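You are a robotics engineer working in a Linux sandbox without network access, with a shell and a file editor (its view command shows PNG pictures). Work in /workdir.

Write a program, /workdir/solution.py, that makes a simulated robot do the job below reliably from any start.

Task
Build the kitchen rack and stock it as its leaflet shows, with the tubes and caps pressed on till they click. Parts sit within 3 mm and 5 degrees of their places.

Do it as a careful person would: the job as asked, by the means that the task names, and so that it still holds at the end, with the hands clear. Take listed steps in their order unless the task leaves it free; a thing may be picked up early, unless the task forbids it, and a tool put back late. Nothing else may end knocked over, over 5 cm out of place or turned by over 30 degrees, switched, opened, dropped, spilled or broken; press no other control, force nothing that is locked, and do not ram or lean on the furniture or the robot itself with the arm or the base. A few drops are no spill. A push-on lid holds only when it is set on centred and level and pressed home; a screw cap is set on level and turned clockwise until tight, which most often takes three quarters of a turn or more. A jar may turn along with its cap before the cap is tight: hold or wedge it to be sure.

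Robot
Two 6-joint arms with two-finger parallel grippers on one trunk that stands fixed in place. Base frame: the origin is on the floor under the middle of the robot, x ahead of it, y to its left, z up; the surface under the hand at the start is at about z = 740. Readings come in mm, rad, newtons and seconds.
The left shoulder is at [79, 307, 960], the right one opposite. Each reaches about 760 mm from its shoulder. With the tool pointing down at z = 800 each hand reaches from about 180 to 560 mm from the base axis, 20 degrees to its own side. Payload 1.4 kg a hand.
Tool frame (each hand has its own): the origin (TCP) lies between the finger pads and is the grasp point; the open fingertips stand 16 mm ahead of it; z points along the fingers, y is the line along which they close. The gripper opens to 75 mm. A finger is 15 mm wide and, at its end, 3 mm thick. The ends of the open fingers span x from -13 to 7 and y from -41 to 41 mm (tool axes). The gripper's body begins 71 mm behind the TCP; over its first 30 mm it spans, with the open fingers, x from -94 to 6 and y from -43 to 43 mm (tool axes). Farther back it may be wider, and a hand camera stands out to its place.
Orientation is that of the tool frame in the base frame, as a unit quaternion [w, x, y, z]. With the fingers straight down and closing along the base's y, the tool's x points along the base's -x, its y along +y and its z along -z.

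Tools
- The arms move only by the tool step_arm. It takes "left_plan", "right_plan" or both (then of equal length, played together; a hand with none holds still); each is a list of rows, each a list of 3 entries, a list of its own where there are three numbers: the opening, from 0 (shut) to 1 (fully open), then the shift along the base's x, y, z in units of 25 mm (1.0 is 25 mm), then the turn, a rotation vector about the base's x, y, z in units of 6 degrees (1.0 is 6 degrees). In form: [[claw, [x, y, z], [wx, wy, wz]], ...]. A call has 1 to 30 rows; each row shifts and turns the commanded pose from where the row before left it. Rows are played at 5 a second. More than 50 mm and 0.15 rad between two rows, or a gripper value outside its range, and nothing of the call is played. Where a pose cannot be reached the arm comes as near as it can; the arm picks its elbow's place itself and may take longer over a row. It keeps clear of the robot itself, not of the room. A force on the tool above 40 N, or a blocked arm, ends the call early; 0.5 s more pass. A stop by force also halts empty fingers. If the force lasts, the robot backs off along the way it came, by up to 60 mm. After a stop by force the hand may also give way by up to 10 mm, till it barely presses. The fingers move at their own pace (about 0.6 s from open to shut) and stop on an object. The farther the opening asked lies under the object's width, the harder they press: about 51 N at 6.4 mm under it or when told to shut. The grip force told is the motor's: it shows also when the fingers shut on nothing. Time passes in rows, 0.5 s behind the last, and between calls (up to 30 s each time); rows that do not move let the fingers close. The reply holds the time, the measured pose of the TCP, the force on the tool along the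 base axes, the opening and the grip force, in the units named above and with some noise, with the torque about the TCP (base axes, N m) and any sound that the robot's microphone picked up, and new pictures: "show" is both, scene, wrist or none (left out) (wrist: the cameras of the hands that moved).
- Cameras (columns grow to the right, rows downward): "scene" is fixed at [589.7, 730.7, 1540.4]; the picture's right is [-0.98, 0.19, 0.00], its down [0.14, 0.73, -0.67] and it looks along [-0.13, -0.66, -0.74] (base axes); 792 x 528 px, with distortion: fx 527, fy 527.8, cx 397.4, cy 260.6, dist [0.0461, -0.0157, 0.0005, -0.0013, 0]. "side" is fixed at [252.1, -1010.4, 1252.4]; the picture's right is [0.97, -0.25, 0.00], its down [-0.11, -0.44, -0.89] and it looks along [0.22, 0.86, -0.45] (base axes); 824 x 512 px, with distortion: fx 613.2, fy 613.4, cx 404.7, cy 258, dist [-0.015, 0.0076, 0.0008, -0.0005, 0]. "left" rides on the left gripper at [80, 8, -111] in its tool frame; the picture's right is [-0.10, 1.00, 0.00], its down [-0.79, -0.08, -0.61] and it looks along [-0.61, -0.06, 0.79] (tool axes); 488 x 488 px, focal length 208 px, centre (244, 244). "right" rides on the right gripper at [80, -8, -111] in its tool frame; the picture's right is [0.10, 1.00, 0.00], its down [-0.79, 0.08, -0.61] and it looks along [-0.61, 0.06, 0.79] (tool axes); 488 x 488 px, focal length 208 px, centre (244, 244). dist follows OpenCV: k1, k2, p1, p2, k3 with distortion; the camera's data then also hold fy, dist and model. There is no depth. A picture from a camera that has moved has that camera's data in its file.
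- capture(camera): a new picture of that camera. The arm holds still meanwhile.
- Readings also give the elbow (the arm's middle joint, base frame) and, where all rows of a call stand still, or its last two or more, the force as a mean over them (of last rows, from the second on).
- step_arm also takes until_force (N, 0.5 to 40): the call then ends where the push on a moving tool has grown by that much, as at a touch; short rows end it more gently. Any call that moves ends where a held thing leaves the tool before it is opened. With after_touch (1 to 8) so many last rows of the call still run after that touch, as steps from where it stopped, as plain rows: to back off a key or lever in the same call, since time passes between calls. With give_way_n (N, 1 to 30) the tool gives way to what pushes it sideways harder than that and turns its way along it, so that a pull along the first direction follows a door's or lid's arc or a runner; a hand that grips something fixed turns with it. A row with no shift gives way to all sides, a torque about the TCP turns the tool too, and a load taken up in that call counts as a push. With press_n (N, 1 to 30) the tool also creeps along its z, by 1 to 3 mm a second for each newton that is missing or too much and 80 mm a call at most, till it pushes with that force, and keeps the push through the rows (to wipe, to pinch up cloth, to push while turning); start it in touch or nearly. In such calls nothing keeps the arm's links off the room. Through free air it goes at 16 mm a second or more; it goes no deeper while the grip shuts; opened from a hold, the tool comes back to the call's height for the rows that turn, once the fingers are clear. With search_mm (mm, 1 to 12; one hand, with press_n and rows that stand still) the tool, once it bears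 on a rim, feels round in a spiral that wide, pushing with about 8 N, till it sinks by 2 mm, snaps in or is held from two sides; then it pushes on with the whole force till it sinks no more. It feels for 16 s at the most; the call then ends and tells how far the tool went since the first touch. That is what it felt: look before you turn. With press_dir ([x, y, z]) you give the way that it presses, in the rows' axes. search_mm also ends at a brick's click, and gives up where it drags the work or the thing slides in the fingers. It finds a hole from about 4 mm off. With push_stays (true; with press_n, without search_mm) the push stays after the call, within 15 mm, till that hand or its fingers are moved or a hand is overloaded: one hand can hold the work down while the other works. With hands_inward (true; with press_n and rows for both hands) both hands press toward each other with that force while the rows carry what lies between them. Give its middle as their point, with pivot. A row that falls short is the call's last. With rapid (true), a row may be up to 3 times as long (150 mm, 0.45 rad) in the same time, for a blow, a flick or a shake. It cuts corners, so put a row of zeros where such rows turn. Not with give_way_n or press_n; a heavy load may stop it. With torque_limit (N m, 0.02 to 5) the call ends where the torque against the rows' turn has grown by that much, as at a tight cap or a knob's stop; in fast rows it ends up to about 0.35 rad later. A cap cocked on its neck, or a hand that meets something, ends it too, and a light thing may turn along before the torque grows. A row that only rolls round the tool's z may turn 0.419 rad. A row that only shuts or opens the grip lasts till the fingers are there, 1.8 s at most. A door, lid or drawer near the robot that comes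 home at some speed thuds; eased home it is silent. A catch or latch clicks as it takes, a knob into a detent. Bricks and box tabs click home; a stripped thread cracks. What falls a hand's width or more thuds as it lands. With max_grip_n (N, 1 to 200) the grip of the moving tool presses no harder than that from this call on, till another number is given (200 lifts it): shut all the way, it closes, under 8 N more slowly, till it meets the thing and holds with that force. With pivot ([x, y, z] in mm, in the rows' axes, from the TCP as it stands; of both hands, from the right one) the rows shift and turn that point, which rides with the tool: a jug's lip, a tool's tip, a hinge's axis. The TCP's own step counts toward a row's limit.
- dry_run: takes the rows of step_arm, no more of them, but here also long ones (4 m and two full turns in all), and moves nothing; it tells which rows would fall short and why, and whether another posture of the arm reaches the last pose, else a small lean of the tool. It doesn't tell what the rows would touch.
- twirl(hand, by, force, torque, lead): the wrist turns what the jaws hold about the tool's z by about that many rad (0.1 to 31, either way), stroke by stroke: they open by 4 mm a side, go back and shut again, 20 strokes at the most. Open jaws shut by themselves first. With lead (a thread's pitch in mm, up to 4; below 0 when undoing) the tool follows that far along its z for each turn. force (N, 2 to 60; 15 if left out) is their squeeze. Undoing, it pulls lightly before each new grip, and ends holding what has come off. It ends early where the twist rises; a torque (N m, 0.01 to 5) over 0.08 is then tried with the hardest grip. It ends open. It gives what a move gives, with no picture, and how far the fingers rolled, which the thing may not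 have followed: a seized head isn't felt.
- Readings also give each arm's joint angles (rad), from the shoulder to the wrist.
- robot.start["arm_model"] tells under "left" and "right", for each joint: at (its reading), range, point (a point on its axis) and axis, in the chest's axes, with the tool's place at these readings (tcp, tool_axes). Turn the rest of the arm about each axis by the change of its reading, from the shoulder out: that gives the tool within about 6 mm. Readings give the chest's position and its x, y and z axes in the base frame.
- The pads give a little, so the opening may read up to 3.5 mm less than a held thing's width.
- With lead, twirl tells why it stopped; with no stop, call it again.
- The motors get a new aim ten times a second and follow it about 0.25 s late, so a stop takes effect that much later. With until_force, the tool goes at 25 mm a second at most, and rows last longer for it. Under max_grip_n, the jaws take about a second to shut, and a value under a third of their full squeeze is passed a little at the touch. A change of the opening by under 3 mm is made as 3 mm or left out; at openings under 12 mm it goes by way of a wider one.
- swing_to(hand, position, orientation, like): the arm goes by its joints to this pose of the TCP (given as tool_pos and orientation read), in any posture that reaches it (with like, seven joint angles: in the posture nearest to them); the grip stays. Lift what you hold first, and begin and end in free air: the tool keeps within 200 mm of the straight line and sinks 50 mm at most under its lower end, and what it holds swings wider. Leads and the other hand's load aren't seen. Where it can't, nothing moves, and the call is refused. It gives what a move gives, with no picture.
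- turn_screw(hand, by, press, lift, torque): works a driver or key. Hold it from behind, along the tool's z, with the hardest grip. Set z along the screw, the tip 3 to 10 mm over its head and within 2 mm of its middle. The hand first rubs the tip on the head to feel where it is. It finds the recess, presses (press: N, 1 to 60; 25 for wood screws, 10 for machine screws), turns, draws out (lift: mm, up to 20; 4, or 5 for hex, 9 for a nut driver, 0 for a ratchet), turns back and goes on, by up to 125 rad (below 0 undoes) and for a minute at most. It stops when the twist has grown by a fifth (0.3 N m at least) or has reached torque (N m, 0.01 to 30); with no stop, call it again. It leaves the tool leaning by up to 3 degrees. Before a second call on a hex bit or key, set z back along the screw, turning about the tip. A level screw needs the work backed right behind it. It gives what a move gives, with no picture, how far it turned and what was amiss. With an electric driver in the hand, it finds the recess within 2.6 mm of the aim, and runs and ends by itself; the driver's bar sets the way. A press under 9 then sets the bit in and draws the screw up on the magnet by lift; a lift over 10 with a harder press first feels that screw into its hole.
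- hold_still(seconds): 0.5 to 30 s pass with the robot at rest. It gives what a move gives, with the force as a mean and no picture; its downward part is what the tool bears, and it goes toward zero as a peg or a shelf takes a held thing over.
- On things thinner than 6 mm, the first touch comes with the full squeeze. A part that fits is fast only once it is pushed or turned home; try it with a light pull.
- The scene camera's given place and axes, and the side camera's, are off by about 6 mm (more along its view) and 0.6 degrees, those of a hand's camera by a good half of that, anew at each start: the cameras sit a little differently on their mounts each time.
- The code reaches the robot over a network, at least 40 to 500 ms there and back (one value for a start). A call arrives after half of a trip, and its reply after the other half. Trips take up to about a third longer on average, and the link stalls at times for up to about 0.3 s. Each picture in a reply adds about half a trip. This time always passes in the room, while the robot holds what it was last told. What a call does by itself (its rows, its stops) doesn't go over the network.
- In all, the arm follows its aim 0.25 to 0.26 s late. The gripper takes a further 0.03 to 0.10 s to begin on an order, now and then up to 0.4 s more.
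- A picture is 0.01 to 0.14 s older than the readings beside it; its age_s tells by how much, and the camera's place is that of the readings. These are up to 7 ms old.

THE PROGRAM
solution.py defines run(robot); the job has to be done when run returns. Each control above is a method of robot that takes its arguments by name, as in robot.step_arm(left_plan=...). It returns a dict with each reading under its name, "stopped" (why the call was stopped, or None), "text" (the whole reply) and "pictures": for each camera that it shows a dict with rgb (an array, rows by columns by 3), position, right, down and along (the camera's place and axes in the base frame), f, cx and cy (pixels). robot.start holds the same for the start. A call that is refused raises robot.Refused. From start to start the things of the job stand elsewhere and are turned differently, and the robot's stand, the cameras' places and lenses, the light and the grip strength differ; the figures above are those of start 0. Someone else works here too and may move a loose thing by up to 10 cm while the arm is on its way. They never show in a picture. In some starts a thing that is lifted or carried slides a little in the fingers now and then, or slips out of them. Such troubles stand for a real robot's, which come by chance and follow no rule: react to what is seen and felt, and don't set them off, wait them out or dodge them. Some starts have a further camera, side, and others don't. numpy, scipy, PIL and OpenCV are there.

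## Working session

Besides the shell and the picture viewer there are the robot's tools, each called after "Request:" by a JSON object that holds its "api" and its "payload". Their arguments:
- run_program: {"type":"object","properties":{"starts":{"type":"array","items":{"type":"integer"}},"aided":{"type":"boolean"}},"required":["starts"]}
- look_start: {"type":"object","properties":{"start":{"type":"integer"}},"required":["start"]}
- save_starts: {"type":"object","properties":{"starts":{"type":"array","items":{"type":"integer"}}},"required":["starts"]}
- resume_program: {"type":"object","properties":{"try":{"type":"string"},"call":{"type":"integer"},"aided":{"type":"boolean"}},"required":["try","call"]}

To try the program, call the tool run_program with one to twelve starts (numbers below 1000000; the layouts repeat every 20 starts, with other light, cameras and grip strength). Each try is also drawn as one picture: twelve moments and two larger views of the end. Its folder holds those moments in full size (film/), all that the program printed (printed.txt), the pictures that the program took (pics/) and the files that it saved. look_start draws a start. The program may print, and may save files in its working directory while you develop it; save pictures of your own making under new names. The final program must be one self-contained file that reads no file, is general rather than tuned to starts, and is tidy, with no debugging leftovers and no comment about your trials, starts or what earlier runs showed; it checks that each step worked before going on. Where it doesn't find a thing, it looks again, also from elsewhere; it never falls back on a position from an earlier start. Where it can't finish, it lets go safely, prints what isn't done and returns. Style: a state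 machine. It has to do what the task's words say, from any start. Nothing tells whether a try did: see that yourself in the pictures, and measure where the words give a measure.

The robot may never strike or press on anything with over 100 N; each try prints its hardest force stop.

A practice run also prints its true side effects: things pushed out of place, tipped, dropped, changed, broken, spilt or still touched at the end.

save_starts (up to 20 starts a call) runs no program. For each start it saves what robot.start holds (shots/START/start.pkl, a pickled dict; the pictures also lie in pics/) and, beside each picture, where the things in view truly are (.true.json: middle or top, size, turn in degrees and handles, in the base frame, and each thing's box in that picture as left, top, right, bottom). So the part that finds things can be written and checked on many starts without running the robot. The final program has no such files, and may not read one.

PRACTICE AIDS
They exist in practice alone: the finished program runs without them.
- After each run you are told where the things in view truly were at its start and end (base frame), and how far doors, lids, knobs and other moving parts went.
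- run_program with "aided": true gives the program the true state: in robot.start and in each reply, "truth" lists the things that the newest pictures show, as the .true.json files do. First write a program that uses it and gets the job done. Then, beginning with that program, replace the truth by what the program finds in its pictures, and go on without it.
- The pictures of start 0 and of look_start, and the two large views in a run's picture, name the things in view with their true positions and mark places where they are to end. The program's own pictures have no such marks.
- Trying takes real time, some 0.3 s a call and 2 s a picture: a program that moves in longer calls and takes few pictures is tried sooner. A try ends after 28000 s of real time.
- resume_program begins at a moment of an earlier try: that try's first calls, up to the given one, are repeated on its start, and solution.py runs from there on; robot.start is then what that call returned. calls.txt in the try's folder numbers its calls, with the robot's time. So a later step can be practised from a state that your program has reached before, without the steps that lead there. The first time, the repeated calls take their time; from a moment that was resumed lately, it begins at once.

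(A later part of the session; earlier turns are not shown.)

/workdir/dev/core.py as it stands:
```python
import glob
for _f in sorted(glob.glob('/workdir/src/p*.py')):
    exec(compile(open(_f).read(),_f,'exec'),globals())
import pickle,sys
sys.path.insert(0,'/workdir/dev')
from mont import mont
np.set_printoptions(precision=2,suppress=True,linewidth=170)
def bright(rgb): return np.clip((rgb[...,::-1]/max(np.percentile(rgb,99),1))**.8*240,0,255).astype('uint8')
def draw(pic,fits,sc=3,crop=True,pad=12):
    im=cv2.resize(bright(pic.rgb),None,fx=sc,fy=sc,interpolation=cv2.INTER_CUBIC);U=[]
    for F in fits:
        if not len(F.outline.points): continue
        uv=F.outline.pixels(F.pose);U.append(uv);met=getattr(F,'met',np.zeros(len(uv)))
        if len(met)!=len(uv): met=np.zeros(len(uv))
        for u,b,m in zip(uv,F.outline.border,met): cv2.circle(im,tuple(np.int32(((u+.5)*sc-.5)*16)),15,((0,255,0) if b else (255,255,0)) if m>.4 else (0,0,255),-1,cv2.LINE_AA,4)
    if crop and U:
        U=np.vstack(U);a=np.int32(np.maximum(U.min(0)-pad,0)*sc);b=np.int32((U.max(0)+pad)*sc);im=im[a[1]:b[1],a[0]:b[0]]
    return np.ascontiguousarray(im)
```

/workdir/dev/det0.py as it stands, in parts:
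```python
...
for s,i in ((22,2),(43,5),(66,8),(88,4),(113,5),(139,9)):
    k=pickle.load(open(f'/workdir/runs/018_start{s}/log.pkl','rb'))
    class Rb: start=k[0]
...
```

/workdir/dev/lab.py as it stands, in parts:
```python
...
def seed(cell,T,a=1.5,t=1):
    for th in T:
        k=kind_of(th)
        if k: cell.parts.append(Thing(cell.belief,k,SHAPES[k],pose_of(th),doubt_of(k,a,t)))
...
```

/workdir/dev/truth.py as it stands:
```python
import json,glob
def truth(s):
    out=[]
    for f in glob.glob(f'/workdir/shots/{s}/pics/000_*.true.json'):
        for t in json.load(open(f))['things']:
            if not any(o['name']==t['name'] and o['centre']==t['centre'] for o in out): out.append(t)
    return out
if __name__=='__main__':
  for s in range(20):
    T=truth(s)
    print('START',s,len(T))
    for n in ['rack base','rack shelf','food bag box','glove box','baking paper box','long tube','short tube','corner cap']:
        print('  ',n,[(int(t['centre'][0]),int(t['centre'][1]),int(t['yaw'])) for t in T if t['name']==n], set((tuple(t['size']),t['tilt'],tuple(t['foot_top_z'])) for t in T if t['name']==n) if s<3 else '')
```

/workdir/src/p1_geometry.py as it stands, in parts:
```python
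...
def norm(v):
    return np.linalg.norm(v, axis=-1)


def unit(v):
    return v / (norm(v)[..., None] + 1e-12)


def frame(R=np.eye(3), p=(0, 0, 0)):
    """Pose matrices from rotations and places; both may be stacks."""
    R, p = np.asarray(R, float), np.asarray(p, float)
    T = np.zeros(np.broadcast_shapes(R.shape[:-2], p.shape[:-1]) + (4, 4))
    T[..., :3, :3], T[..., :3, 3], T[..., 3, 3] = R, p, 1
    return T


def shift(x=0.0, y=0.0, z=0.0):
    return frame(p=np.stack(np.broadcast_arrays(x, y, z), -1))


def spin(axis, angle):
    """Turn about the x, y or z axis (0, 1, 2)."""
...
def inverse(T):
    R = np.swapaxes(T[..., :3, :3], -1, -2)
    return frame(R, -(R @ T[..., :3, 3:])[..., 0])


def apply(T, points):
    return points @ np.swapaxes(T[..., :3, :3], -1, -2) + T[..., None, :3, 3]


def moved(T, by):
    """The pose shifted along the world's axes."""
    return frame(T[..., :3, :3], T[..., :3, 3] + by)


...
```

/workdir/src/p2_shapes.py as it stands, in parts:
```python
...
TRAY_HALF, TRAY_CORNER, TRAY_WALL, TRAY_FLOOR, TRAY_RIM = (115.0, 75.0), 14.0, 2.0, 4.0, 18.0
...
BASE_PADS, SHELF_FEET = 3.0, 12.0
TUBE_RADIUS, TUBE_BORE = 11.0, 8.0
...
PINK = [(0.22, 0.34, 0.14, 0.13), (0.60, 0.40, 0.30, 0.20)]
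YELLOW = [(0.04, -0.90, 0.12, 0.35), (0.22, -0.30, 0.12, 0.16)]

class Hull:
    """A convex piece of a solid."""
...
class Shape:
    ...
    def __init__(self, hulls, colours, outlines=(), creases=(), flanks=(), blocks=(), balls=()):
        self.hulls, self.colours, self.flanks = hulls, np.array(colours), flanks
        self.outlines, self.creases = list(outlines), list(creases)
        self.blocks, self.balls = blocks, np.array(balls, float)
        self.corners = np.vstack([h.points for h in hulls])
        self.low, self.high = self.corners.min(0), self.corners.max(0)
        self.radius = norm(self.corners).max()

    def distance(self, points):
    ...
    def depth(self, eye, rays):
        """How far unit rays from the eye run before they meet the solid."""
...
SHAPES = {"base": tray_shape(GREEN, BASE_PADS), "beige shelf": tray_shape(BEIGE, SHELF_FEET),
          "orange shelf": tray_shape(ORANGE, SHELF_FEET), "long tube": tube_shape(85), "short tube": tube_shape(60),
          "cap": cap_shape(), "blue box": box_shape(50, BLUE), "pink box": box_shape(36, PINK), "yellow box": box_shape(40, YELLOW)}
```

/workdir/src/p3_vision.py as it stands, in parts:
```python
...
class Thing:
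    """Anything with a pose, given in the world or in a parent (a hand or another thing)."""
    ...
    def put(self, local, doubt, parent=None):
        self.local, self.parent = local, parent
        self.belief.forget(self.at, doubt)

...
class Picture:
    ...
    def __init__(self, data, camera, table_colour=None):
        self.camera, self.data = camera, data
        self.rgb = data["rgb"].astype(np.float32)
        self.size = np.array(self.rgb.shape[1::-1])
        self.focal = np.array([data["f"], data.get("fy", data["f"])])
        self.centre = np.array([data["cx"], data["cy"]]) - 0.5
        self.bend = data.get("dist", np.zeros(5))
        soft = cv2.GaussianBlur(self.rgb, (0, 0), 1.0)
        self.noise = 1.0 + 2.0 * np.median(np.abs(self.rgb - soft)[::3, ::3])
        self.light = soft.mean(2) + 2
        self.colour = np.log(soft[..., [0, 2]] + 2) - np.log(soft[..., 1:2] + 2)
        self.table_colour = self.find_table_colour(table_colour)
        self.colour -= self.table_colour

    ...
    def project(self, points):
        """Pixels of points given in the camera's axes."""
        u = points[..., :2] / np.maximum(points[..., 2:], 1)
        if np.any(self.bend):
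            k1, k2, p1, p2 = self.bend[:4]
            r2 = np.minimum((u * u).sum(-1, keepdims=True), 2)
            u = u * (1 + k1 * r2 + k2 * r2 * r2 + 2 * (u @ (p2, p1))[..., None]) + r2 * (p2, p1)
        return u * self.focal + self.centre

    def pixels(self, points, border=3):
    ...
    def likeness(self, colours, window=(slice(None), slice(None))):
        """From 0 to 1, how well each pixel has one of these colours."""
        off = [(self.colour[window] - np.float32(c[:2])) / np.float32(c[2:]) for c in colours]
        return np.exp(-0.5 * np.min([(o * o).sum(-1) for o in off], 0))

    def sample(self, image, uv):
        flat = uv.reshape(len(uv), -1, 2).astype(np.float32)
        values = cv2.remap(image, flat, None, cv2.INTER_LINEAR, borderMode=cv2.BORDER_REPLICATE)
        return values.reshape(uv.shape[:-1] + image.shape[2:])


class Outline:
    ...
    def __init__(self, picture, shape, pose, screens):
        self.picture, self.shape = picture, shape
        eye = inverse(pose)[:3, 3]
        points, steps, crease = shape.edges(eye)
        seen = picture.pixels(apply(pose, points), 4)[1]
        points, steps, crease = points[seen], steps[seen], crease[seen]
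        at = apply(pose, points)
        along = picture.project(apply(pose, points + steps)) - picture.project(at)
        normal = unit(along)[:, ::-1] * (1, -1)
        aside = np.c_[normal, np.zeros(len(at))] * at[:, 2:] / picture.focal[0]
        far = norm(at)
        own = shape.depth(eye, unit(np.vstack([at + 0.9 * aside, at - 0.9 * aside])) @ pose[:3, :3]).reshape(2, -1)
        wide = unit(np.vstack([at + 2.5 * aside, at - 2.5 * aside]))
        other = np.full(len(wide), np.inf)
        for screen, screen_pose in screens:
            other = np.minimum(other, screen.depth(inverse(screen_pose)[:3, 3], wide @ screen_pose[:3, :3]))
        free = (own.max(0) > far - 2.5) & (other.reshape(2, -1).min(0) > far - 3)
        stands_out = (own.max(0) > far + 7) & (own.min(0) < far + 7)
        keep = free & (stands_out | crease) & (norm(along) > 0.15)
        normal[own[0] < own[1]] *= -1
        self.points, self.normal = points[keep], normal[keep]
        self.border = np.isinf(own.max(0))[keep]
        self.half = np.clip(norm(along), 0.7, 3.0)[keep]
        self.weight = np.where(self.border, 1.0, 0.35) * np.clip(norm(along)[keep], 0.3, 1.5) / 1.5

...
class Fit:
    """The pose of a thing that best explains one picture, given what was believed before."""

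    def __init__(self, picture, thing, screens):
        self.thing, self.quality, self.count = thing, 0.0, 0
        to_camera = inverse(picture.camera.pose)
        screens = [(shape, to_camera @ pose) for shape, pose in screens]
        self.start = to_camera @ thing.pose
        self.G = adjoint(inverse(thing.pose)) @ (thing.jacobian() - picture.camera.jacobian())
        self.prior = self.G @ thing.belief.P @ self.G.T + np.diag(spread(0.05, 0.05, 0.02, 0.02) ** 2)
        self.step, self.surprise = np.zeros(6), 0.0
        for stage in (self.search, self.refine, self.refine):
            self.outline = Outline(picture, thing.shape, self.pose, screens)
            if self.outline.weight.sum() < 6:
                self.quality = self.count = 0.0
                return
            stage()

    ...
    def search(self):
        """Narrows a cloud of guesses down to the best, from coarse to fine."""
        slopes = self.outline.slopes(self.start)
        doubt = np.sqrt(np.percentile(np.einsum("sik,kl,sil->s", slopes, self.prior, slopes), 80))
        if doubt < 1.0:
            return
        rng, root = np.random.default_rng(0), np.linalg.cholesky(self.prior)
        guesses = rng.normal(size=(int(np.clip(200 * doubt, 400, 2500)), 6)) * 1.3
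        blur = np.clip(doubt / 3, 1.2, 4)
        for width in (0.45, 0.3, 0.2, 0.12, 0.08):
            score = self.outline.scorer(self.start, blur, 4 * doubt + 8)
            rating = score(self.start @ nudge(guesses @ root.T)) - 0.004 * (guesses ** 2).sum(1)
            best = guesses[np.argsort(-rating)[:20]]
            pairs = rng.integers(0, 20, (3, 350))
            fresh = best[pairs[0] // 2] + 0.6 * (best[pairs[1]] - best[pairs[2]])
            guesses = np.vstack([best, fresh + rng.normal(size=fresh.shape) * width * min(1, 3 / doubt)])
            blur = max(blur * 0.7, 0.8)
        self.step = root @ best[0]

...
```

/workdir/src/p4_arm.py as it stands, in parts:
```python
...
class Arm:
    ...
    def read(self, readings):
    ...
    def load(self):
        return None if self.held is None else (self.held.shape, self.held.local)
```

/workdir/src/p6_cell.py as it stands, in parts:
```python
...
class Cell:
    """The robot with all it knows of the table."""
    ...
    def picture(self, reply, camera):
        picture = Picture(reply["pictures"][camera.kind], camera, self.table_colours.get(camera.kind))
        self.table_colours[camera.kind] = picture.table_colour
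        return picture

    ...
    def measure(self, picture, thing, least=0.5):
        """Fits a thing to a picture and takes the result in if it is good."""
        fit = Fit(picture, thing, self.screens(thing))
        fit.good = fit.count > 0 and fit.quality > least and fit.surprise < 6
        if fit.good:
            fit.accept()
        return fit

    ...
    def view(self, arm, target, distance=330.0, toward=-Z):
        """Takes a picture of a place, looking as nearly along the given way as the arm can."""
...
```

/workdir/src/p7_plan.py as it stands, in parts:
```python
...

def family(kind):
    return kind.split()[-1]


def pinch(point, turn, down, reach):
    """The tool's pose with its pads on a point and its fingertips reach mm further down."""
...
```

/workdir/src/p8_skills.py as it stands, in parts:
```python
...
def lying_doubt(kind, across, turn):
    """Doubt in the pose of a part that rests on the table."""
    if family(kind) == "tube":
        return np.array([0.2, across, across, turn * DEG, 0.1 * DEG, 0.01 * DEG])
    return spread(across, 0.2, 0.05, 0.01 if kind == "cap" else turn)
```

View /tmp/v.png

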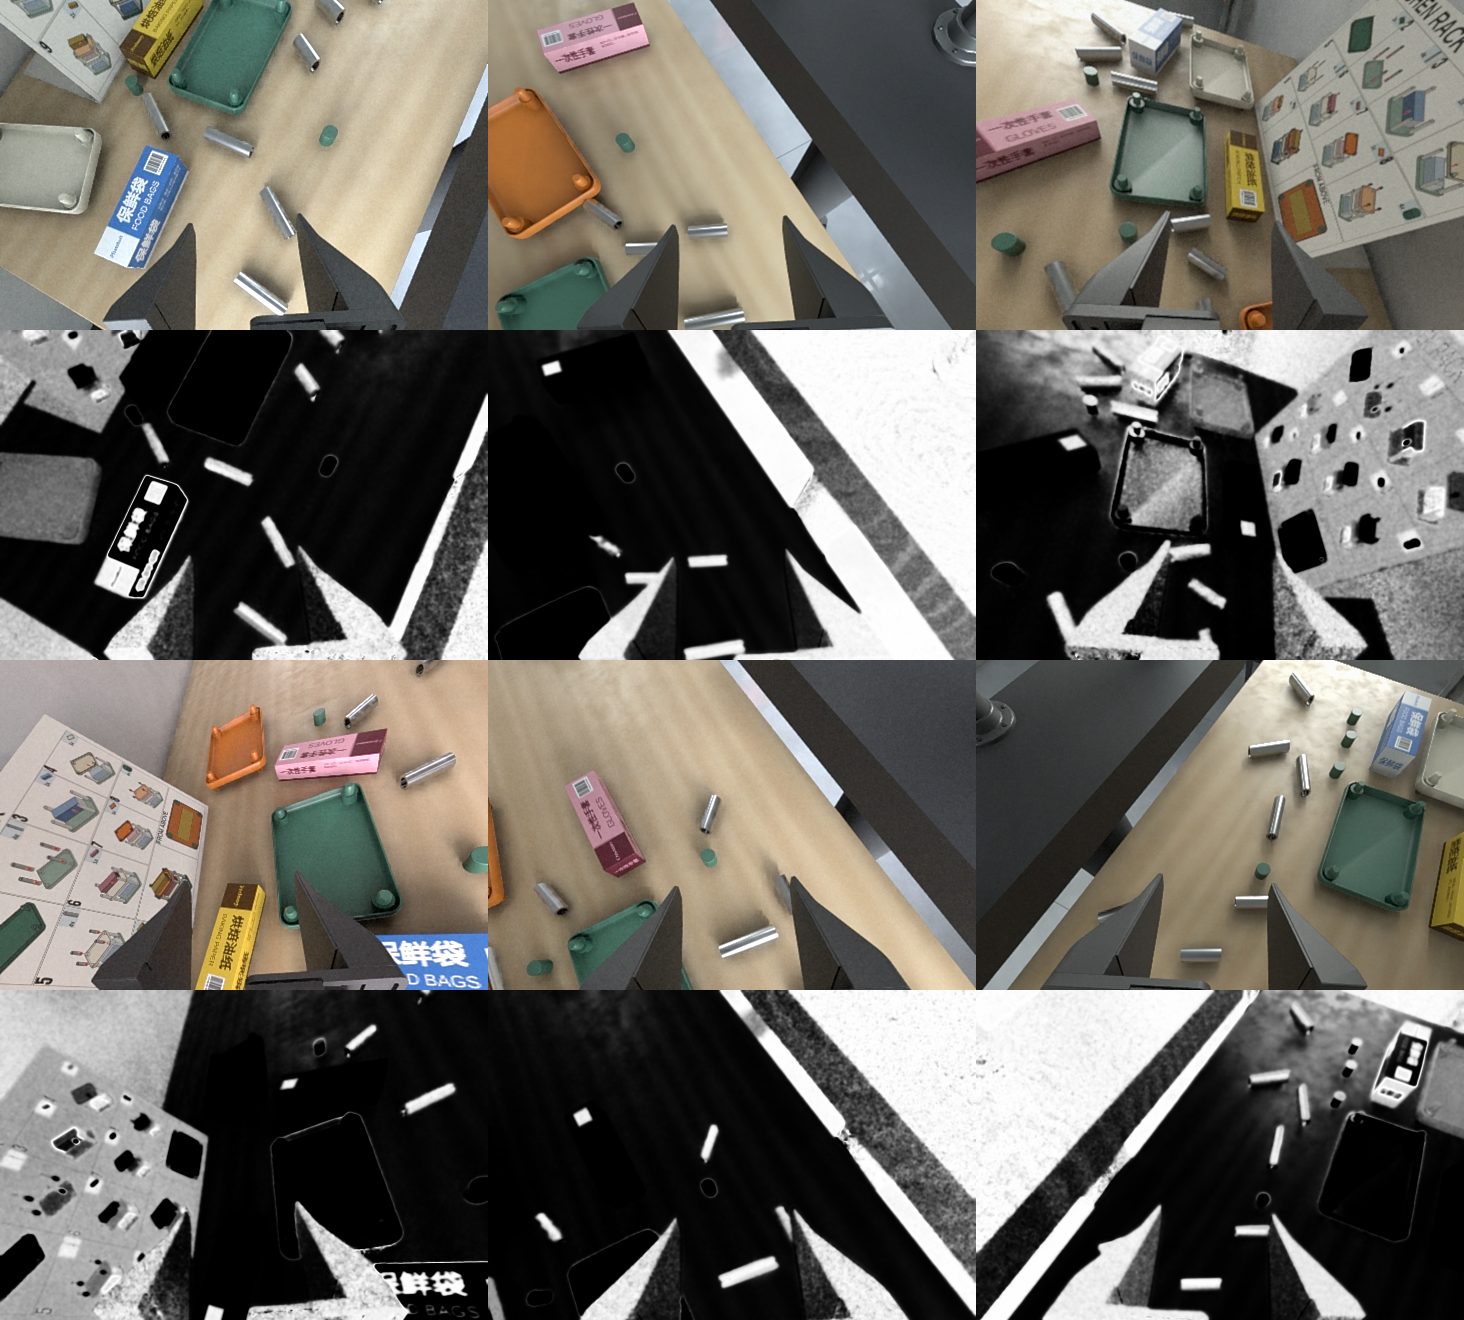

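```bash
cd /workdir; python3 - <<'E'
s=open('src/p2_shapes.py').read()
s=s.replace('''YELLOW = [''','''WOOD = [(0.0, 0.0, 0.09, 0.12)]
YELLOW = [''')
s=s.replace('''        self.radius = norm(self.corners).max()
''','''        self.radius, self.middle = norm(self.corners).max(), (self.low + self.high) / 2
''')
open('src/p2_shapes.py','w').write(s)
s=open('src/p3_vision.py').read()
s=s.replace('''        self.focal = np.array([data["f"], data.get("fy", data["f"])])
        self.centre = np.array([data["cx"], data["cy"]]) - 0.5
        self.bend = data.get("dist", np.zeros(5))
''','''        self.focal, self.centre = data["f"], np.array([data["cx"], data["cy"]]) - 0.5
''').replace("self.camera, self.data = camera, data","self.camera = camera")
s=s.replace('''        u = points[..., :2] / np.maximum(points[..., 2:], 1)
        if np.any(self.bend):
            k1, k2, p1, p2 = self.bend[:4]
            r2 = np.minimum((u * u).sum(-1, keepdims=True), 2)
            u = u * (1 + k1 * r2 + k2 * r2 * r2 + 2 * (u @ (p2, p1))[..., None]) + r2 * (p2, p1)
        return u * self.focal + self.centre
''','''        return points[..., :2] / np.maximum(points[..., 2:], 1) * self.focal + self.centre
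''').replace("picture.focal[0]","picture.focal")
s=s.replace('''    def sample(self, image, uv):''','''    def covered(self, solids):
        """The pixels that show one of these solids, given as (shape, pose), or lie next to one."""
        width, height = self.size
        uv = np.mgrid[1.5:width:4, 1.5:height:4].T
        rays = unit(np.dstack([(uv - self.centre) / self.focal, np.ones(uv.shape[:2])])).reshape(-1, 3)
        mask, to_camera = np.zeros(len(rays), bool), inverse(self.camera.pose)
        for shape, pose in solids:
            pose = to_camera @ pose
            mask |= np.isfinite(shape.depth(inverse(pose)[:3, 3], rays @ pose[:3, :3]))
        mask = cv2.resize(np.uint8(mask).reshape(uv.shape[:2]), (width, height), interpolation=cv2.INTER_NEAREST)
        return cv2.dilate(mask, np.ones((5, 5), np.uint8)) > 0

    def lookup(self, image, points):
        """The image's values at points given in the camera's axes; zero beyond its borders."""
        uv = np.clip(self.project(points) + 1.5, 0, self.size + 1).astype(int) * (points[..., 2:] > 15)
        return np.pad(image, ((1, 1), (1, 1)) + ((0, 0),) * (image.ndim - 2))[uv[..., 1], uv[..., 0]]

    def sample(self, image, uv):''')
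s=s.replace('''    def __init__(self, picture, thing, screens):
        self.thing, self.quality''','''    def __init__(self, picture, thing, screens, within=None):
        self.thing, self.quality''')
s=s.replace('''        self.step, self.surprise = np.zeros(6), 0.0
''','''        self.cloud = self.prior if within is None else np.linalg.inv(np.linalg.inv(self.prior) + np.diag(within ** -2.0))
        self.step, self.surprise = np.zeros(6), 0.0
''').replace('slopes, self.prior, slopes','slopes, self.cloud, slopes').replace('np.linalg.cholesky(self.prior)','np.linalg.cholesky(self.cloud)')
open('src/p3_vision.py','w').write(s)
E
cat > src/p3z_finding.py <<'E'
# ---------------------------------------------------------------- finding parts

def family(kind):
    return kind.split()[-1]


def resting(kind):
    """The pose in which a part lies on the table, over the origin."""
    if family(kind) == "tube":
        return shift(z=TABLE_Z + TUBE_RADIUS) @ spin(1, np.pi / 2)
    return shift(z=TABLE_Z - (SHAPES[kind].low[2] if kind != "base" else -BASE_PADS))


def probes(shape):
    """Points spread inside a solid, and points in a shell around it."""
    solid = Hull(shape.corners * (1, 1, 0) + Z * np.clip(shape.corners[:, 2:], 0, TRAY_RIM) if len(shape.blocks) > 1 else shape.corners)
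    points = np.random.default_rng(0).uniform(shape.low - 8, shape.high + 8, (20000, 3))
    out = (points @ solid.planes[:, :3].T + solid.planes[:, 3]).max(1)
    sideways = (np.abs(points[:, :2]) > shape.high[:2] + 3).any(1) | (shape.radius < 60)
    return points[(out < -1) & (out > -5)][:50], points[(out > 5) & (out < 8) & sideways][:70]


PROBES = {kind: probes(shape) for kind, shape in SHAPES.items()}
TABLE_GRID = np.mgrid[130:1000:8, -720:820:8, TABLE_Z:TABLE_Z + 1][..., 0].transpose(1, 2, 0)


class Colours:
    """Rates poses of one kind of part in a picture: its colours should fill it and the table's surround it."""

    def __init__(self, picture, kind, covered):
        self.picture, self.kind, self.to_camera = picture, kind, inverse(picture.camera.pose)
        self.layers = np.dstack([picture.likeness(SHAPES[kind].colours), picture.likeness(WOOD), np.ones(covered.shape, np.float32)])
        self.layers[covered] = 0

    def at(self, poses):
        """Shares of the inside that have the colours, of the shell that show the table, and of both that are in view."""
        core, shell = (self.picture.lookup(self.layers, apply(self.to_camera @ poses, p)).mean(-2) for p in PROBES[self.kind])
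        return core[..., 0] / (core[..., 2] + 0.02), shell[..., 1] / (shell[..., 2] + 0.02), (core[..., 2] + shell[..., 2]) / 2

    def rate(self, poses):
        filled, bordered, seen = self.at(poses)
        return (filled - 0.2) * np.minimum(bordered + 0.1, 0.6) / 0.6 * np.minimum(seen / 0.8, 1)

    def guesses(self, rest):
        """The likeliest places for a part that lies in this way, best first."""
        shape, rng = SHAPES[self.kind], np.random.default_rng(0)
        rest = moved(rest, -apply(rest, shape.middle[None])[0] * (1, 1, 0))
        step = 1 + int(shape.radius / 70)
        seeds = TABLE_GRID[::step, ::step].reshape(-1, 3) * (1, 1, 0)
        local = apply(self.to_camera, seeds + apply(rest, shape.middle[None]))
        tint = cv2.blur(self.layers[..., 0], (3 * step ** 2,) * 2)
        seeds = seeds[(self.picture.lookup(tint, local) > 0.3) & (norm(local) < 620)]
        if not len(seeds):
            return []
        places = np.c_[np.repeat(seeds[:, :2], 12, 0), np.tile(np.arange(12) * np.pi / 12, len(seeds))][::12 if self.kind == "cap" else 1]

        def posed(places):
            return shift(places[..., 0], places[..., 1]) @ spin(2, places[..., 2]) @ rest

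        rating, found = np.concatenate([self.rate(posed(p)) for p in np.array_split(places, len(places) // 2000 + 1)]), []
        while len(found) < (6 if step == 1 else 2) and rating.max() > 0.12:
            best = places[rating.argmax()]
            rating[norm(places[:, :2] - best[:2]) < 0.7 * shape.radius] = 0
            for width in (1, 0.7, 0.4, 0.25):
                tries = np.vstack([best, best + rng.normal(size=(100, 3)) * (4 * step, 4 * step, 0.12) * width])
                best = tries[self.rate(posed(tries)).argmax()]
            found.append((self.rate(posed(best)), posed(best)))
        return sorted(found, key=lambda guess: -guess[0])
E
python3 - <<'E'
s=open('/workdir/src/p7_plan.py').read()
s=s.replace('''def family(kind):
    return kind.split()[-1]


''','')
open('/workdir/src/p7_plan.py','w').write(s)
E
cd dev; cat > det1.py <<'E'
from lab import *
rows=[]
for s in (22,43,66,88,113,139):
    k=pickle.load(open(f'/workdir/runs/018_start{s}/log.pkl','rb'))
    class Rb: start=k[0]
    c=Cell(Rb);T=truth(s%20);seed(c,T,1,1)
    for a in c.arms: c.measure(c.picture(k[0],a.camera),a.fingers)
    probe=Thing(c.belief,'x',None,frame(),np.ones(6))
    for i in range(2,10):
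        r=k[i]
        for a in c.arms: a.read(r)
        arm=c.arms[i>=6];p=c.picture(r,arm.camera)
        for t in sorted(c.parts,key=lambda t:-t.shape.radius)[:6]: c.measure(p,t)
        t0=time.time()
        for kind in SHAPES:
            big=SHAPES[kind].radius>60
            scr=[(t.shape,t.pose) for t in c.parts if t.shape.radius>60 and not big]+[(arm.fingers.shape,arm.fingers.pose)]
            C=Colours(p,kind,p.covered(scr))
            for rating,P in C.guesses(resting(kind)):
                probe.shape=SHAPES[kind];probe.put(P,lying_doubt(kind,30,20));f=Fit(p,probe,scr,np.array([4,4,4,.08,.08,.08]));Q=p.camera.pose@f.pose
                near=min(c.parts,key=lambda t:norm(t.place-Q[:3,3]));d=norm(near.place-Q[:3,3])
                lab=1 if d<(9 if not big else 14) and near.kind==kind else 2 if d<30 and family(near.kind)==family(kind) else 0
                rows.append((s,i,kind,lab,rating,*C.at(Q),C.rate(Q),f.quality,f.count,norm(f.pose[:3,3]),*Q[:2,3]))
        print(s,i,round(time.time()-t0,1),end='; ')
pickle.dump(rows,open('/tmp/det.pkl','wb'))
E
python3 det1.py; python3 - <<'E'
import pickle,numpy as np
R=pickle.load(open('/tmp/det.pkl','rb'));print()
np.set_printoptions(precision=2,suppress=True,linewidth=200)
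for kind in dict.fromkeys(r[2] for r in R):
    for lab in (1,2,0):
        A=np.array([r[5:10] for r in R if r[2]==kind and r[3]==lab])
        if len(A): print(kind.ljust(13),lab,str(len(A)).ljust(4),*[f'{n} {np.percentile(A[:,j],[5,25,50,95] if lab==1 else [50,75,95,100])}' for j,n in enumerate(('fill','bord','seen','rate','q')) if j!=2])
E
```

```text
22 2 1.4; 22 3 1.8; 22 4 1.7; 22 5 1.7; 22 6 1.5; 22 7 1.5; 22 8 1.6; 22 9 1.3; 43 2 1.5; 43 3 1.6; 43 4 1.5; 43 5 1.3; 43 6 1.4; 43 7 1.3; 43 8 1.4; 43 9 1.4; 66 2 1.5; 66 3 1.8; 66 4 1.6; 66 5 1.2; 66 6 1.3; 66 7 1.4; 66 8 1.6; 66 9 1.3; 88 2 1.4; 88 3 1.6; 88 4 1.5; 88 5 1.2; 88 6 1.3; 88 7 1.4; 88 8 1.5; 88 9 1.3; 113 2 1.3; 113 3 1.8; 113 4 1.6; 113 5 1.4; 113 6 1.4; 113 7 1.5; 113 8 1.6; 113 9 1.4; 139 2 1.4; 139 3 1.7; 139 4 1.4; 139 5 1.1; 139 6 1.2; 139 7 1.3; 139 8 1.3; 139 9 1.4; 
base          1 27   fill [0.72 0.84 0.89 0.92] bord [0.36 0.48 0.53 0.67] rate [0.44 0.54 0.6  0.71] q [0.68 0.83 0.88 0.91]
base          2 5    fill [0.49 0.63 0.84 0.89] bord [0.42 0.48 0.52 0.54] rate [0.29 0.38 0.48 0.51] q [0.31 0.56 0.61 0.63]
base          0 49   fill [0.61 0.72 0.82 0.91] bord [0.52 0.63 0.77 0.82] rate [0.37 0.41 0.51 0.59] q [0.31 0.44 0.55 0.98]
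beige shelf   1 12   fill [0.8  0.85 0.89 0.95] bord [0.47 0.55 0.58 0.79] rate [0.54 0.6  0.67 0.75] q [0.51 0.83 0.87 0.92]
beige shelf   0 76   fill [0.66 0.76 0.86 0.9 ] bord [0.4  0.45 0.54 0.67] rate [0.36 0.43 0.53 0.6 ] q [0.21 0.28 0.39 0.7 ]
long tube     1 52   fill [0.56 0.68 0.77 0.86] bord [0.4  0.52 0.57 0.71] rate [0.36 0.46 0.53 0.65] q [0.25 0.42 0.56 0.73]
long tube     2 44   fill [0.6  0.67 0.75 0.85] bord [0.62 0.7  0.79 0.83] rate [0.4  0.45 0.49 0.53] q [0.4  0.49 0.58 0.68]
long tube     0 192  fill [0.82 0.95 0.97 0.98] bord [0.36 0.42 0.54 0.82] rate [0.42 0.55 0.66 0.74] q [0.44 0.65 0.8  0.85]
short tube    1 46   fill [0.51 0.55 0.67 0.83] bord [0.54 0.59 0.62 0.76] rate [0.3  0.35 0.45 0.62] q [0.4  0.51 0.61 0.75]
short tube    2 98   fill [0.76 0.82 0.88 0.96] bord [0.51 0.59 0.67 0.83] rate [0.53 0.59 0.68 0.69] q [0.5  0.59 0.74 0.83]
short tube    0 144  fill [0.85 0.95 0.97 0.98] bord [0.36 0.43 0.57 0.8 ] rate [0.45 0.53 0.64 0.68] q [0.48 0.71 0.78 0.98]
cap           1 114  fill [0.54 0.72 0.82 0.91] bord [0.45 0.55 0.6  0.7 ] rate [0.29 0.5  0.61 0.71] q [0.83 0.88 0.93 0.97]
cap           2 4    fill [0.68 0.69 0.69 0.69] bord [0.62 0.63 0.64 0.64] rate [0.48 0.49 0.49 0.49] q [0.9 0.9 0.9 0.9]
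cap           0 42   fill [0.86 0.88 0.89 0.89] bord [0.63 0.64 0.68 0.73] rate [0.66 0.68 0.69 0.69] q [0.95 0.96 0.97 0.98]
blue box      1 3    fill [0.74 0.76 0.78 0.85] bord [0.31 0.34 0.38 0.52] rate [0.36 0.38 0.4  0.53] q [0.56 0.71 0.9  0.93]
blue box      0 93   fill [0.61 0.72 0.85 0.9 ] bord [0.38 0.46 0.67 0.69] rate [0.3  0.38 0.47 0.56] q [0.18 0.3  0.46 0.56]
yellow box    1 23   fill [0.5  0.7  0.81 0.87] bord [0.14 0.19 0.25 0.46] rate [0.18 0.27 0.32 0.41] q [0.31 0.76 0.87 0.92]
yellow box    2 7    fill [0.81 0.83 0.84 0.84] bord [0.35 0.36 0.37 0.37] rate [0.36 0.46 0.47 0.47] q [0.55 0.64 0.73 0.76]
yellow box    0 43   fill [0.66 0.72 0.85 0.88] bord [0.35 0.4  0.49 0.69] rate [0.29 0.36 0.43 0.44] q [0.53 0.59 0.71 0.85]
orange shelf  1 14   fill [0.82 0.86 0.88 0.94] bord [0.25 0.3  0.36 0.55] rate [0.39 0.44 0.54 0.7 ] q [0.75 0.78 0.82 0.86]
orange shelf  2 6    fill [0.81 0.83 0.84 0.84] bord [0.41 0.5  0.57 0.59] rate [0.51 0.58 0.63 0.64] q [0.4  0.59 0.64 0.64]
orange shelf  0 26   fill [0.68 0.73 0.82 0.89] bord [0.48 0.56 0.72 0.74] rate [0.4  0.47 0.51 0.54] q [0.23 0.31 0.51 0.61]
pink box      1 25   fill [0.81 0.85 0.87 0.91] bord [0.25 0.28 0.41 0.63] rate [0.35 0.41 0.49 0.69] q [0.67 0.79 0.84 0.96]
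pink box      2 5    fill [0.71 0.77 0.79 0.8 ] bord [0.42 0.43 0.44 0.45] rate [0.44 0.45 0.46 0.46] q [0.28 0.46 0.5  0.51]
pink box      0 26   fill [0.75 0.81 0.93 0.94] bord [0.5  0.57 0.68 0.69] rate [0.42 0.52 0.57 0.6 ] q [0.52 0.7  0.86 0.93]
```

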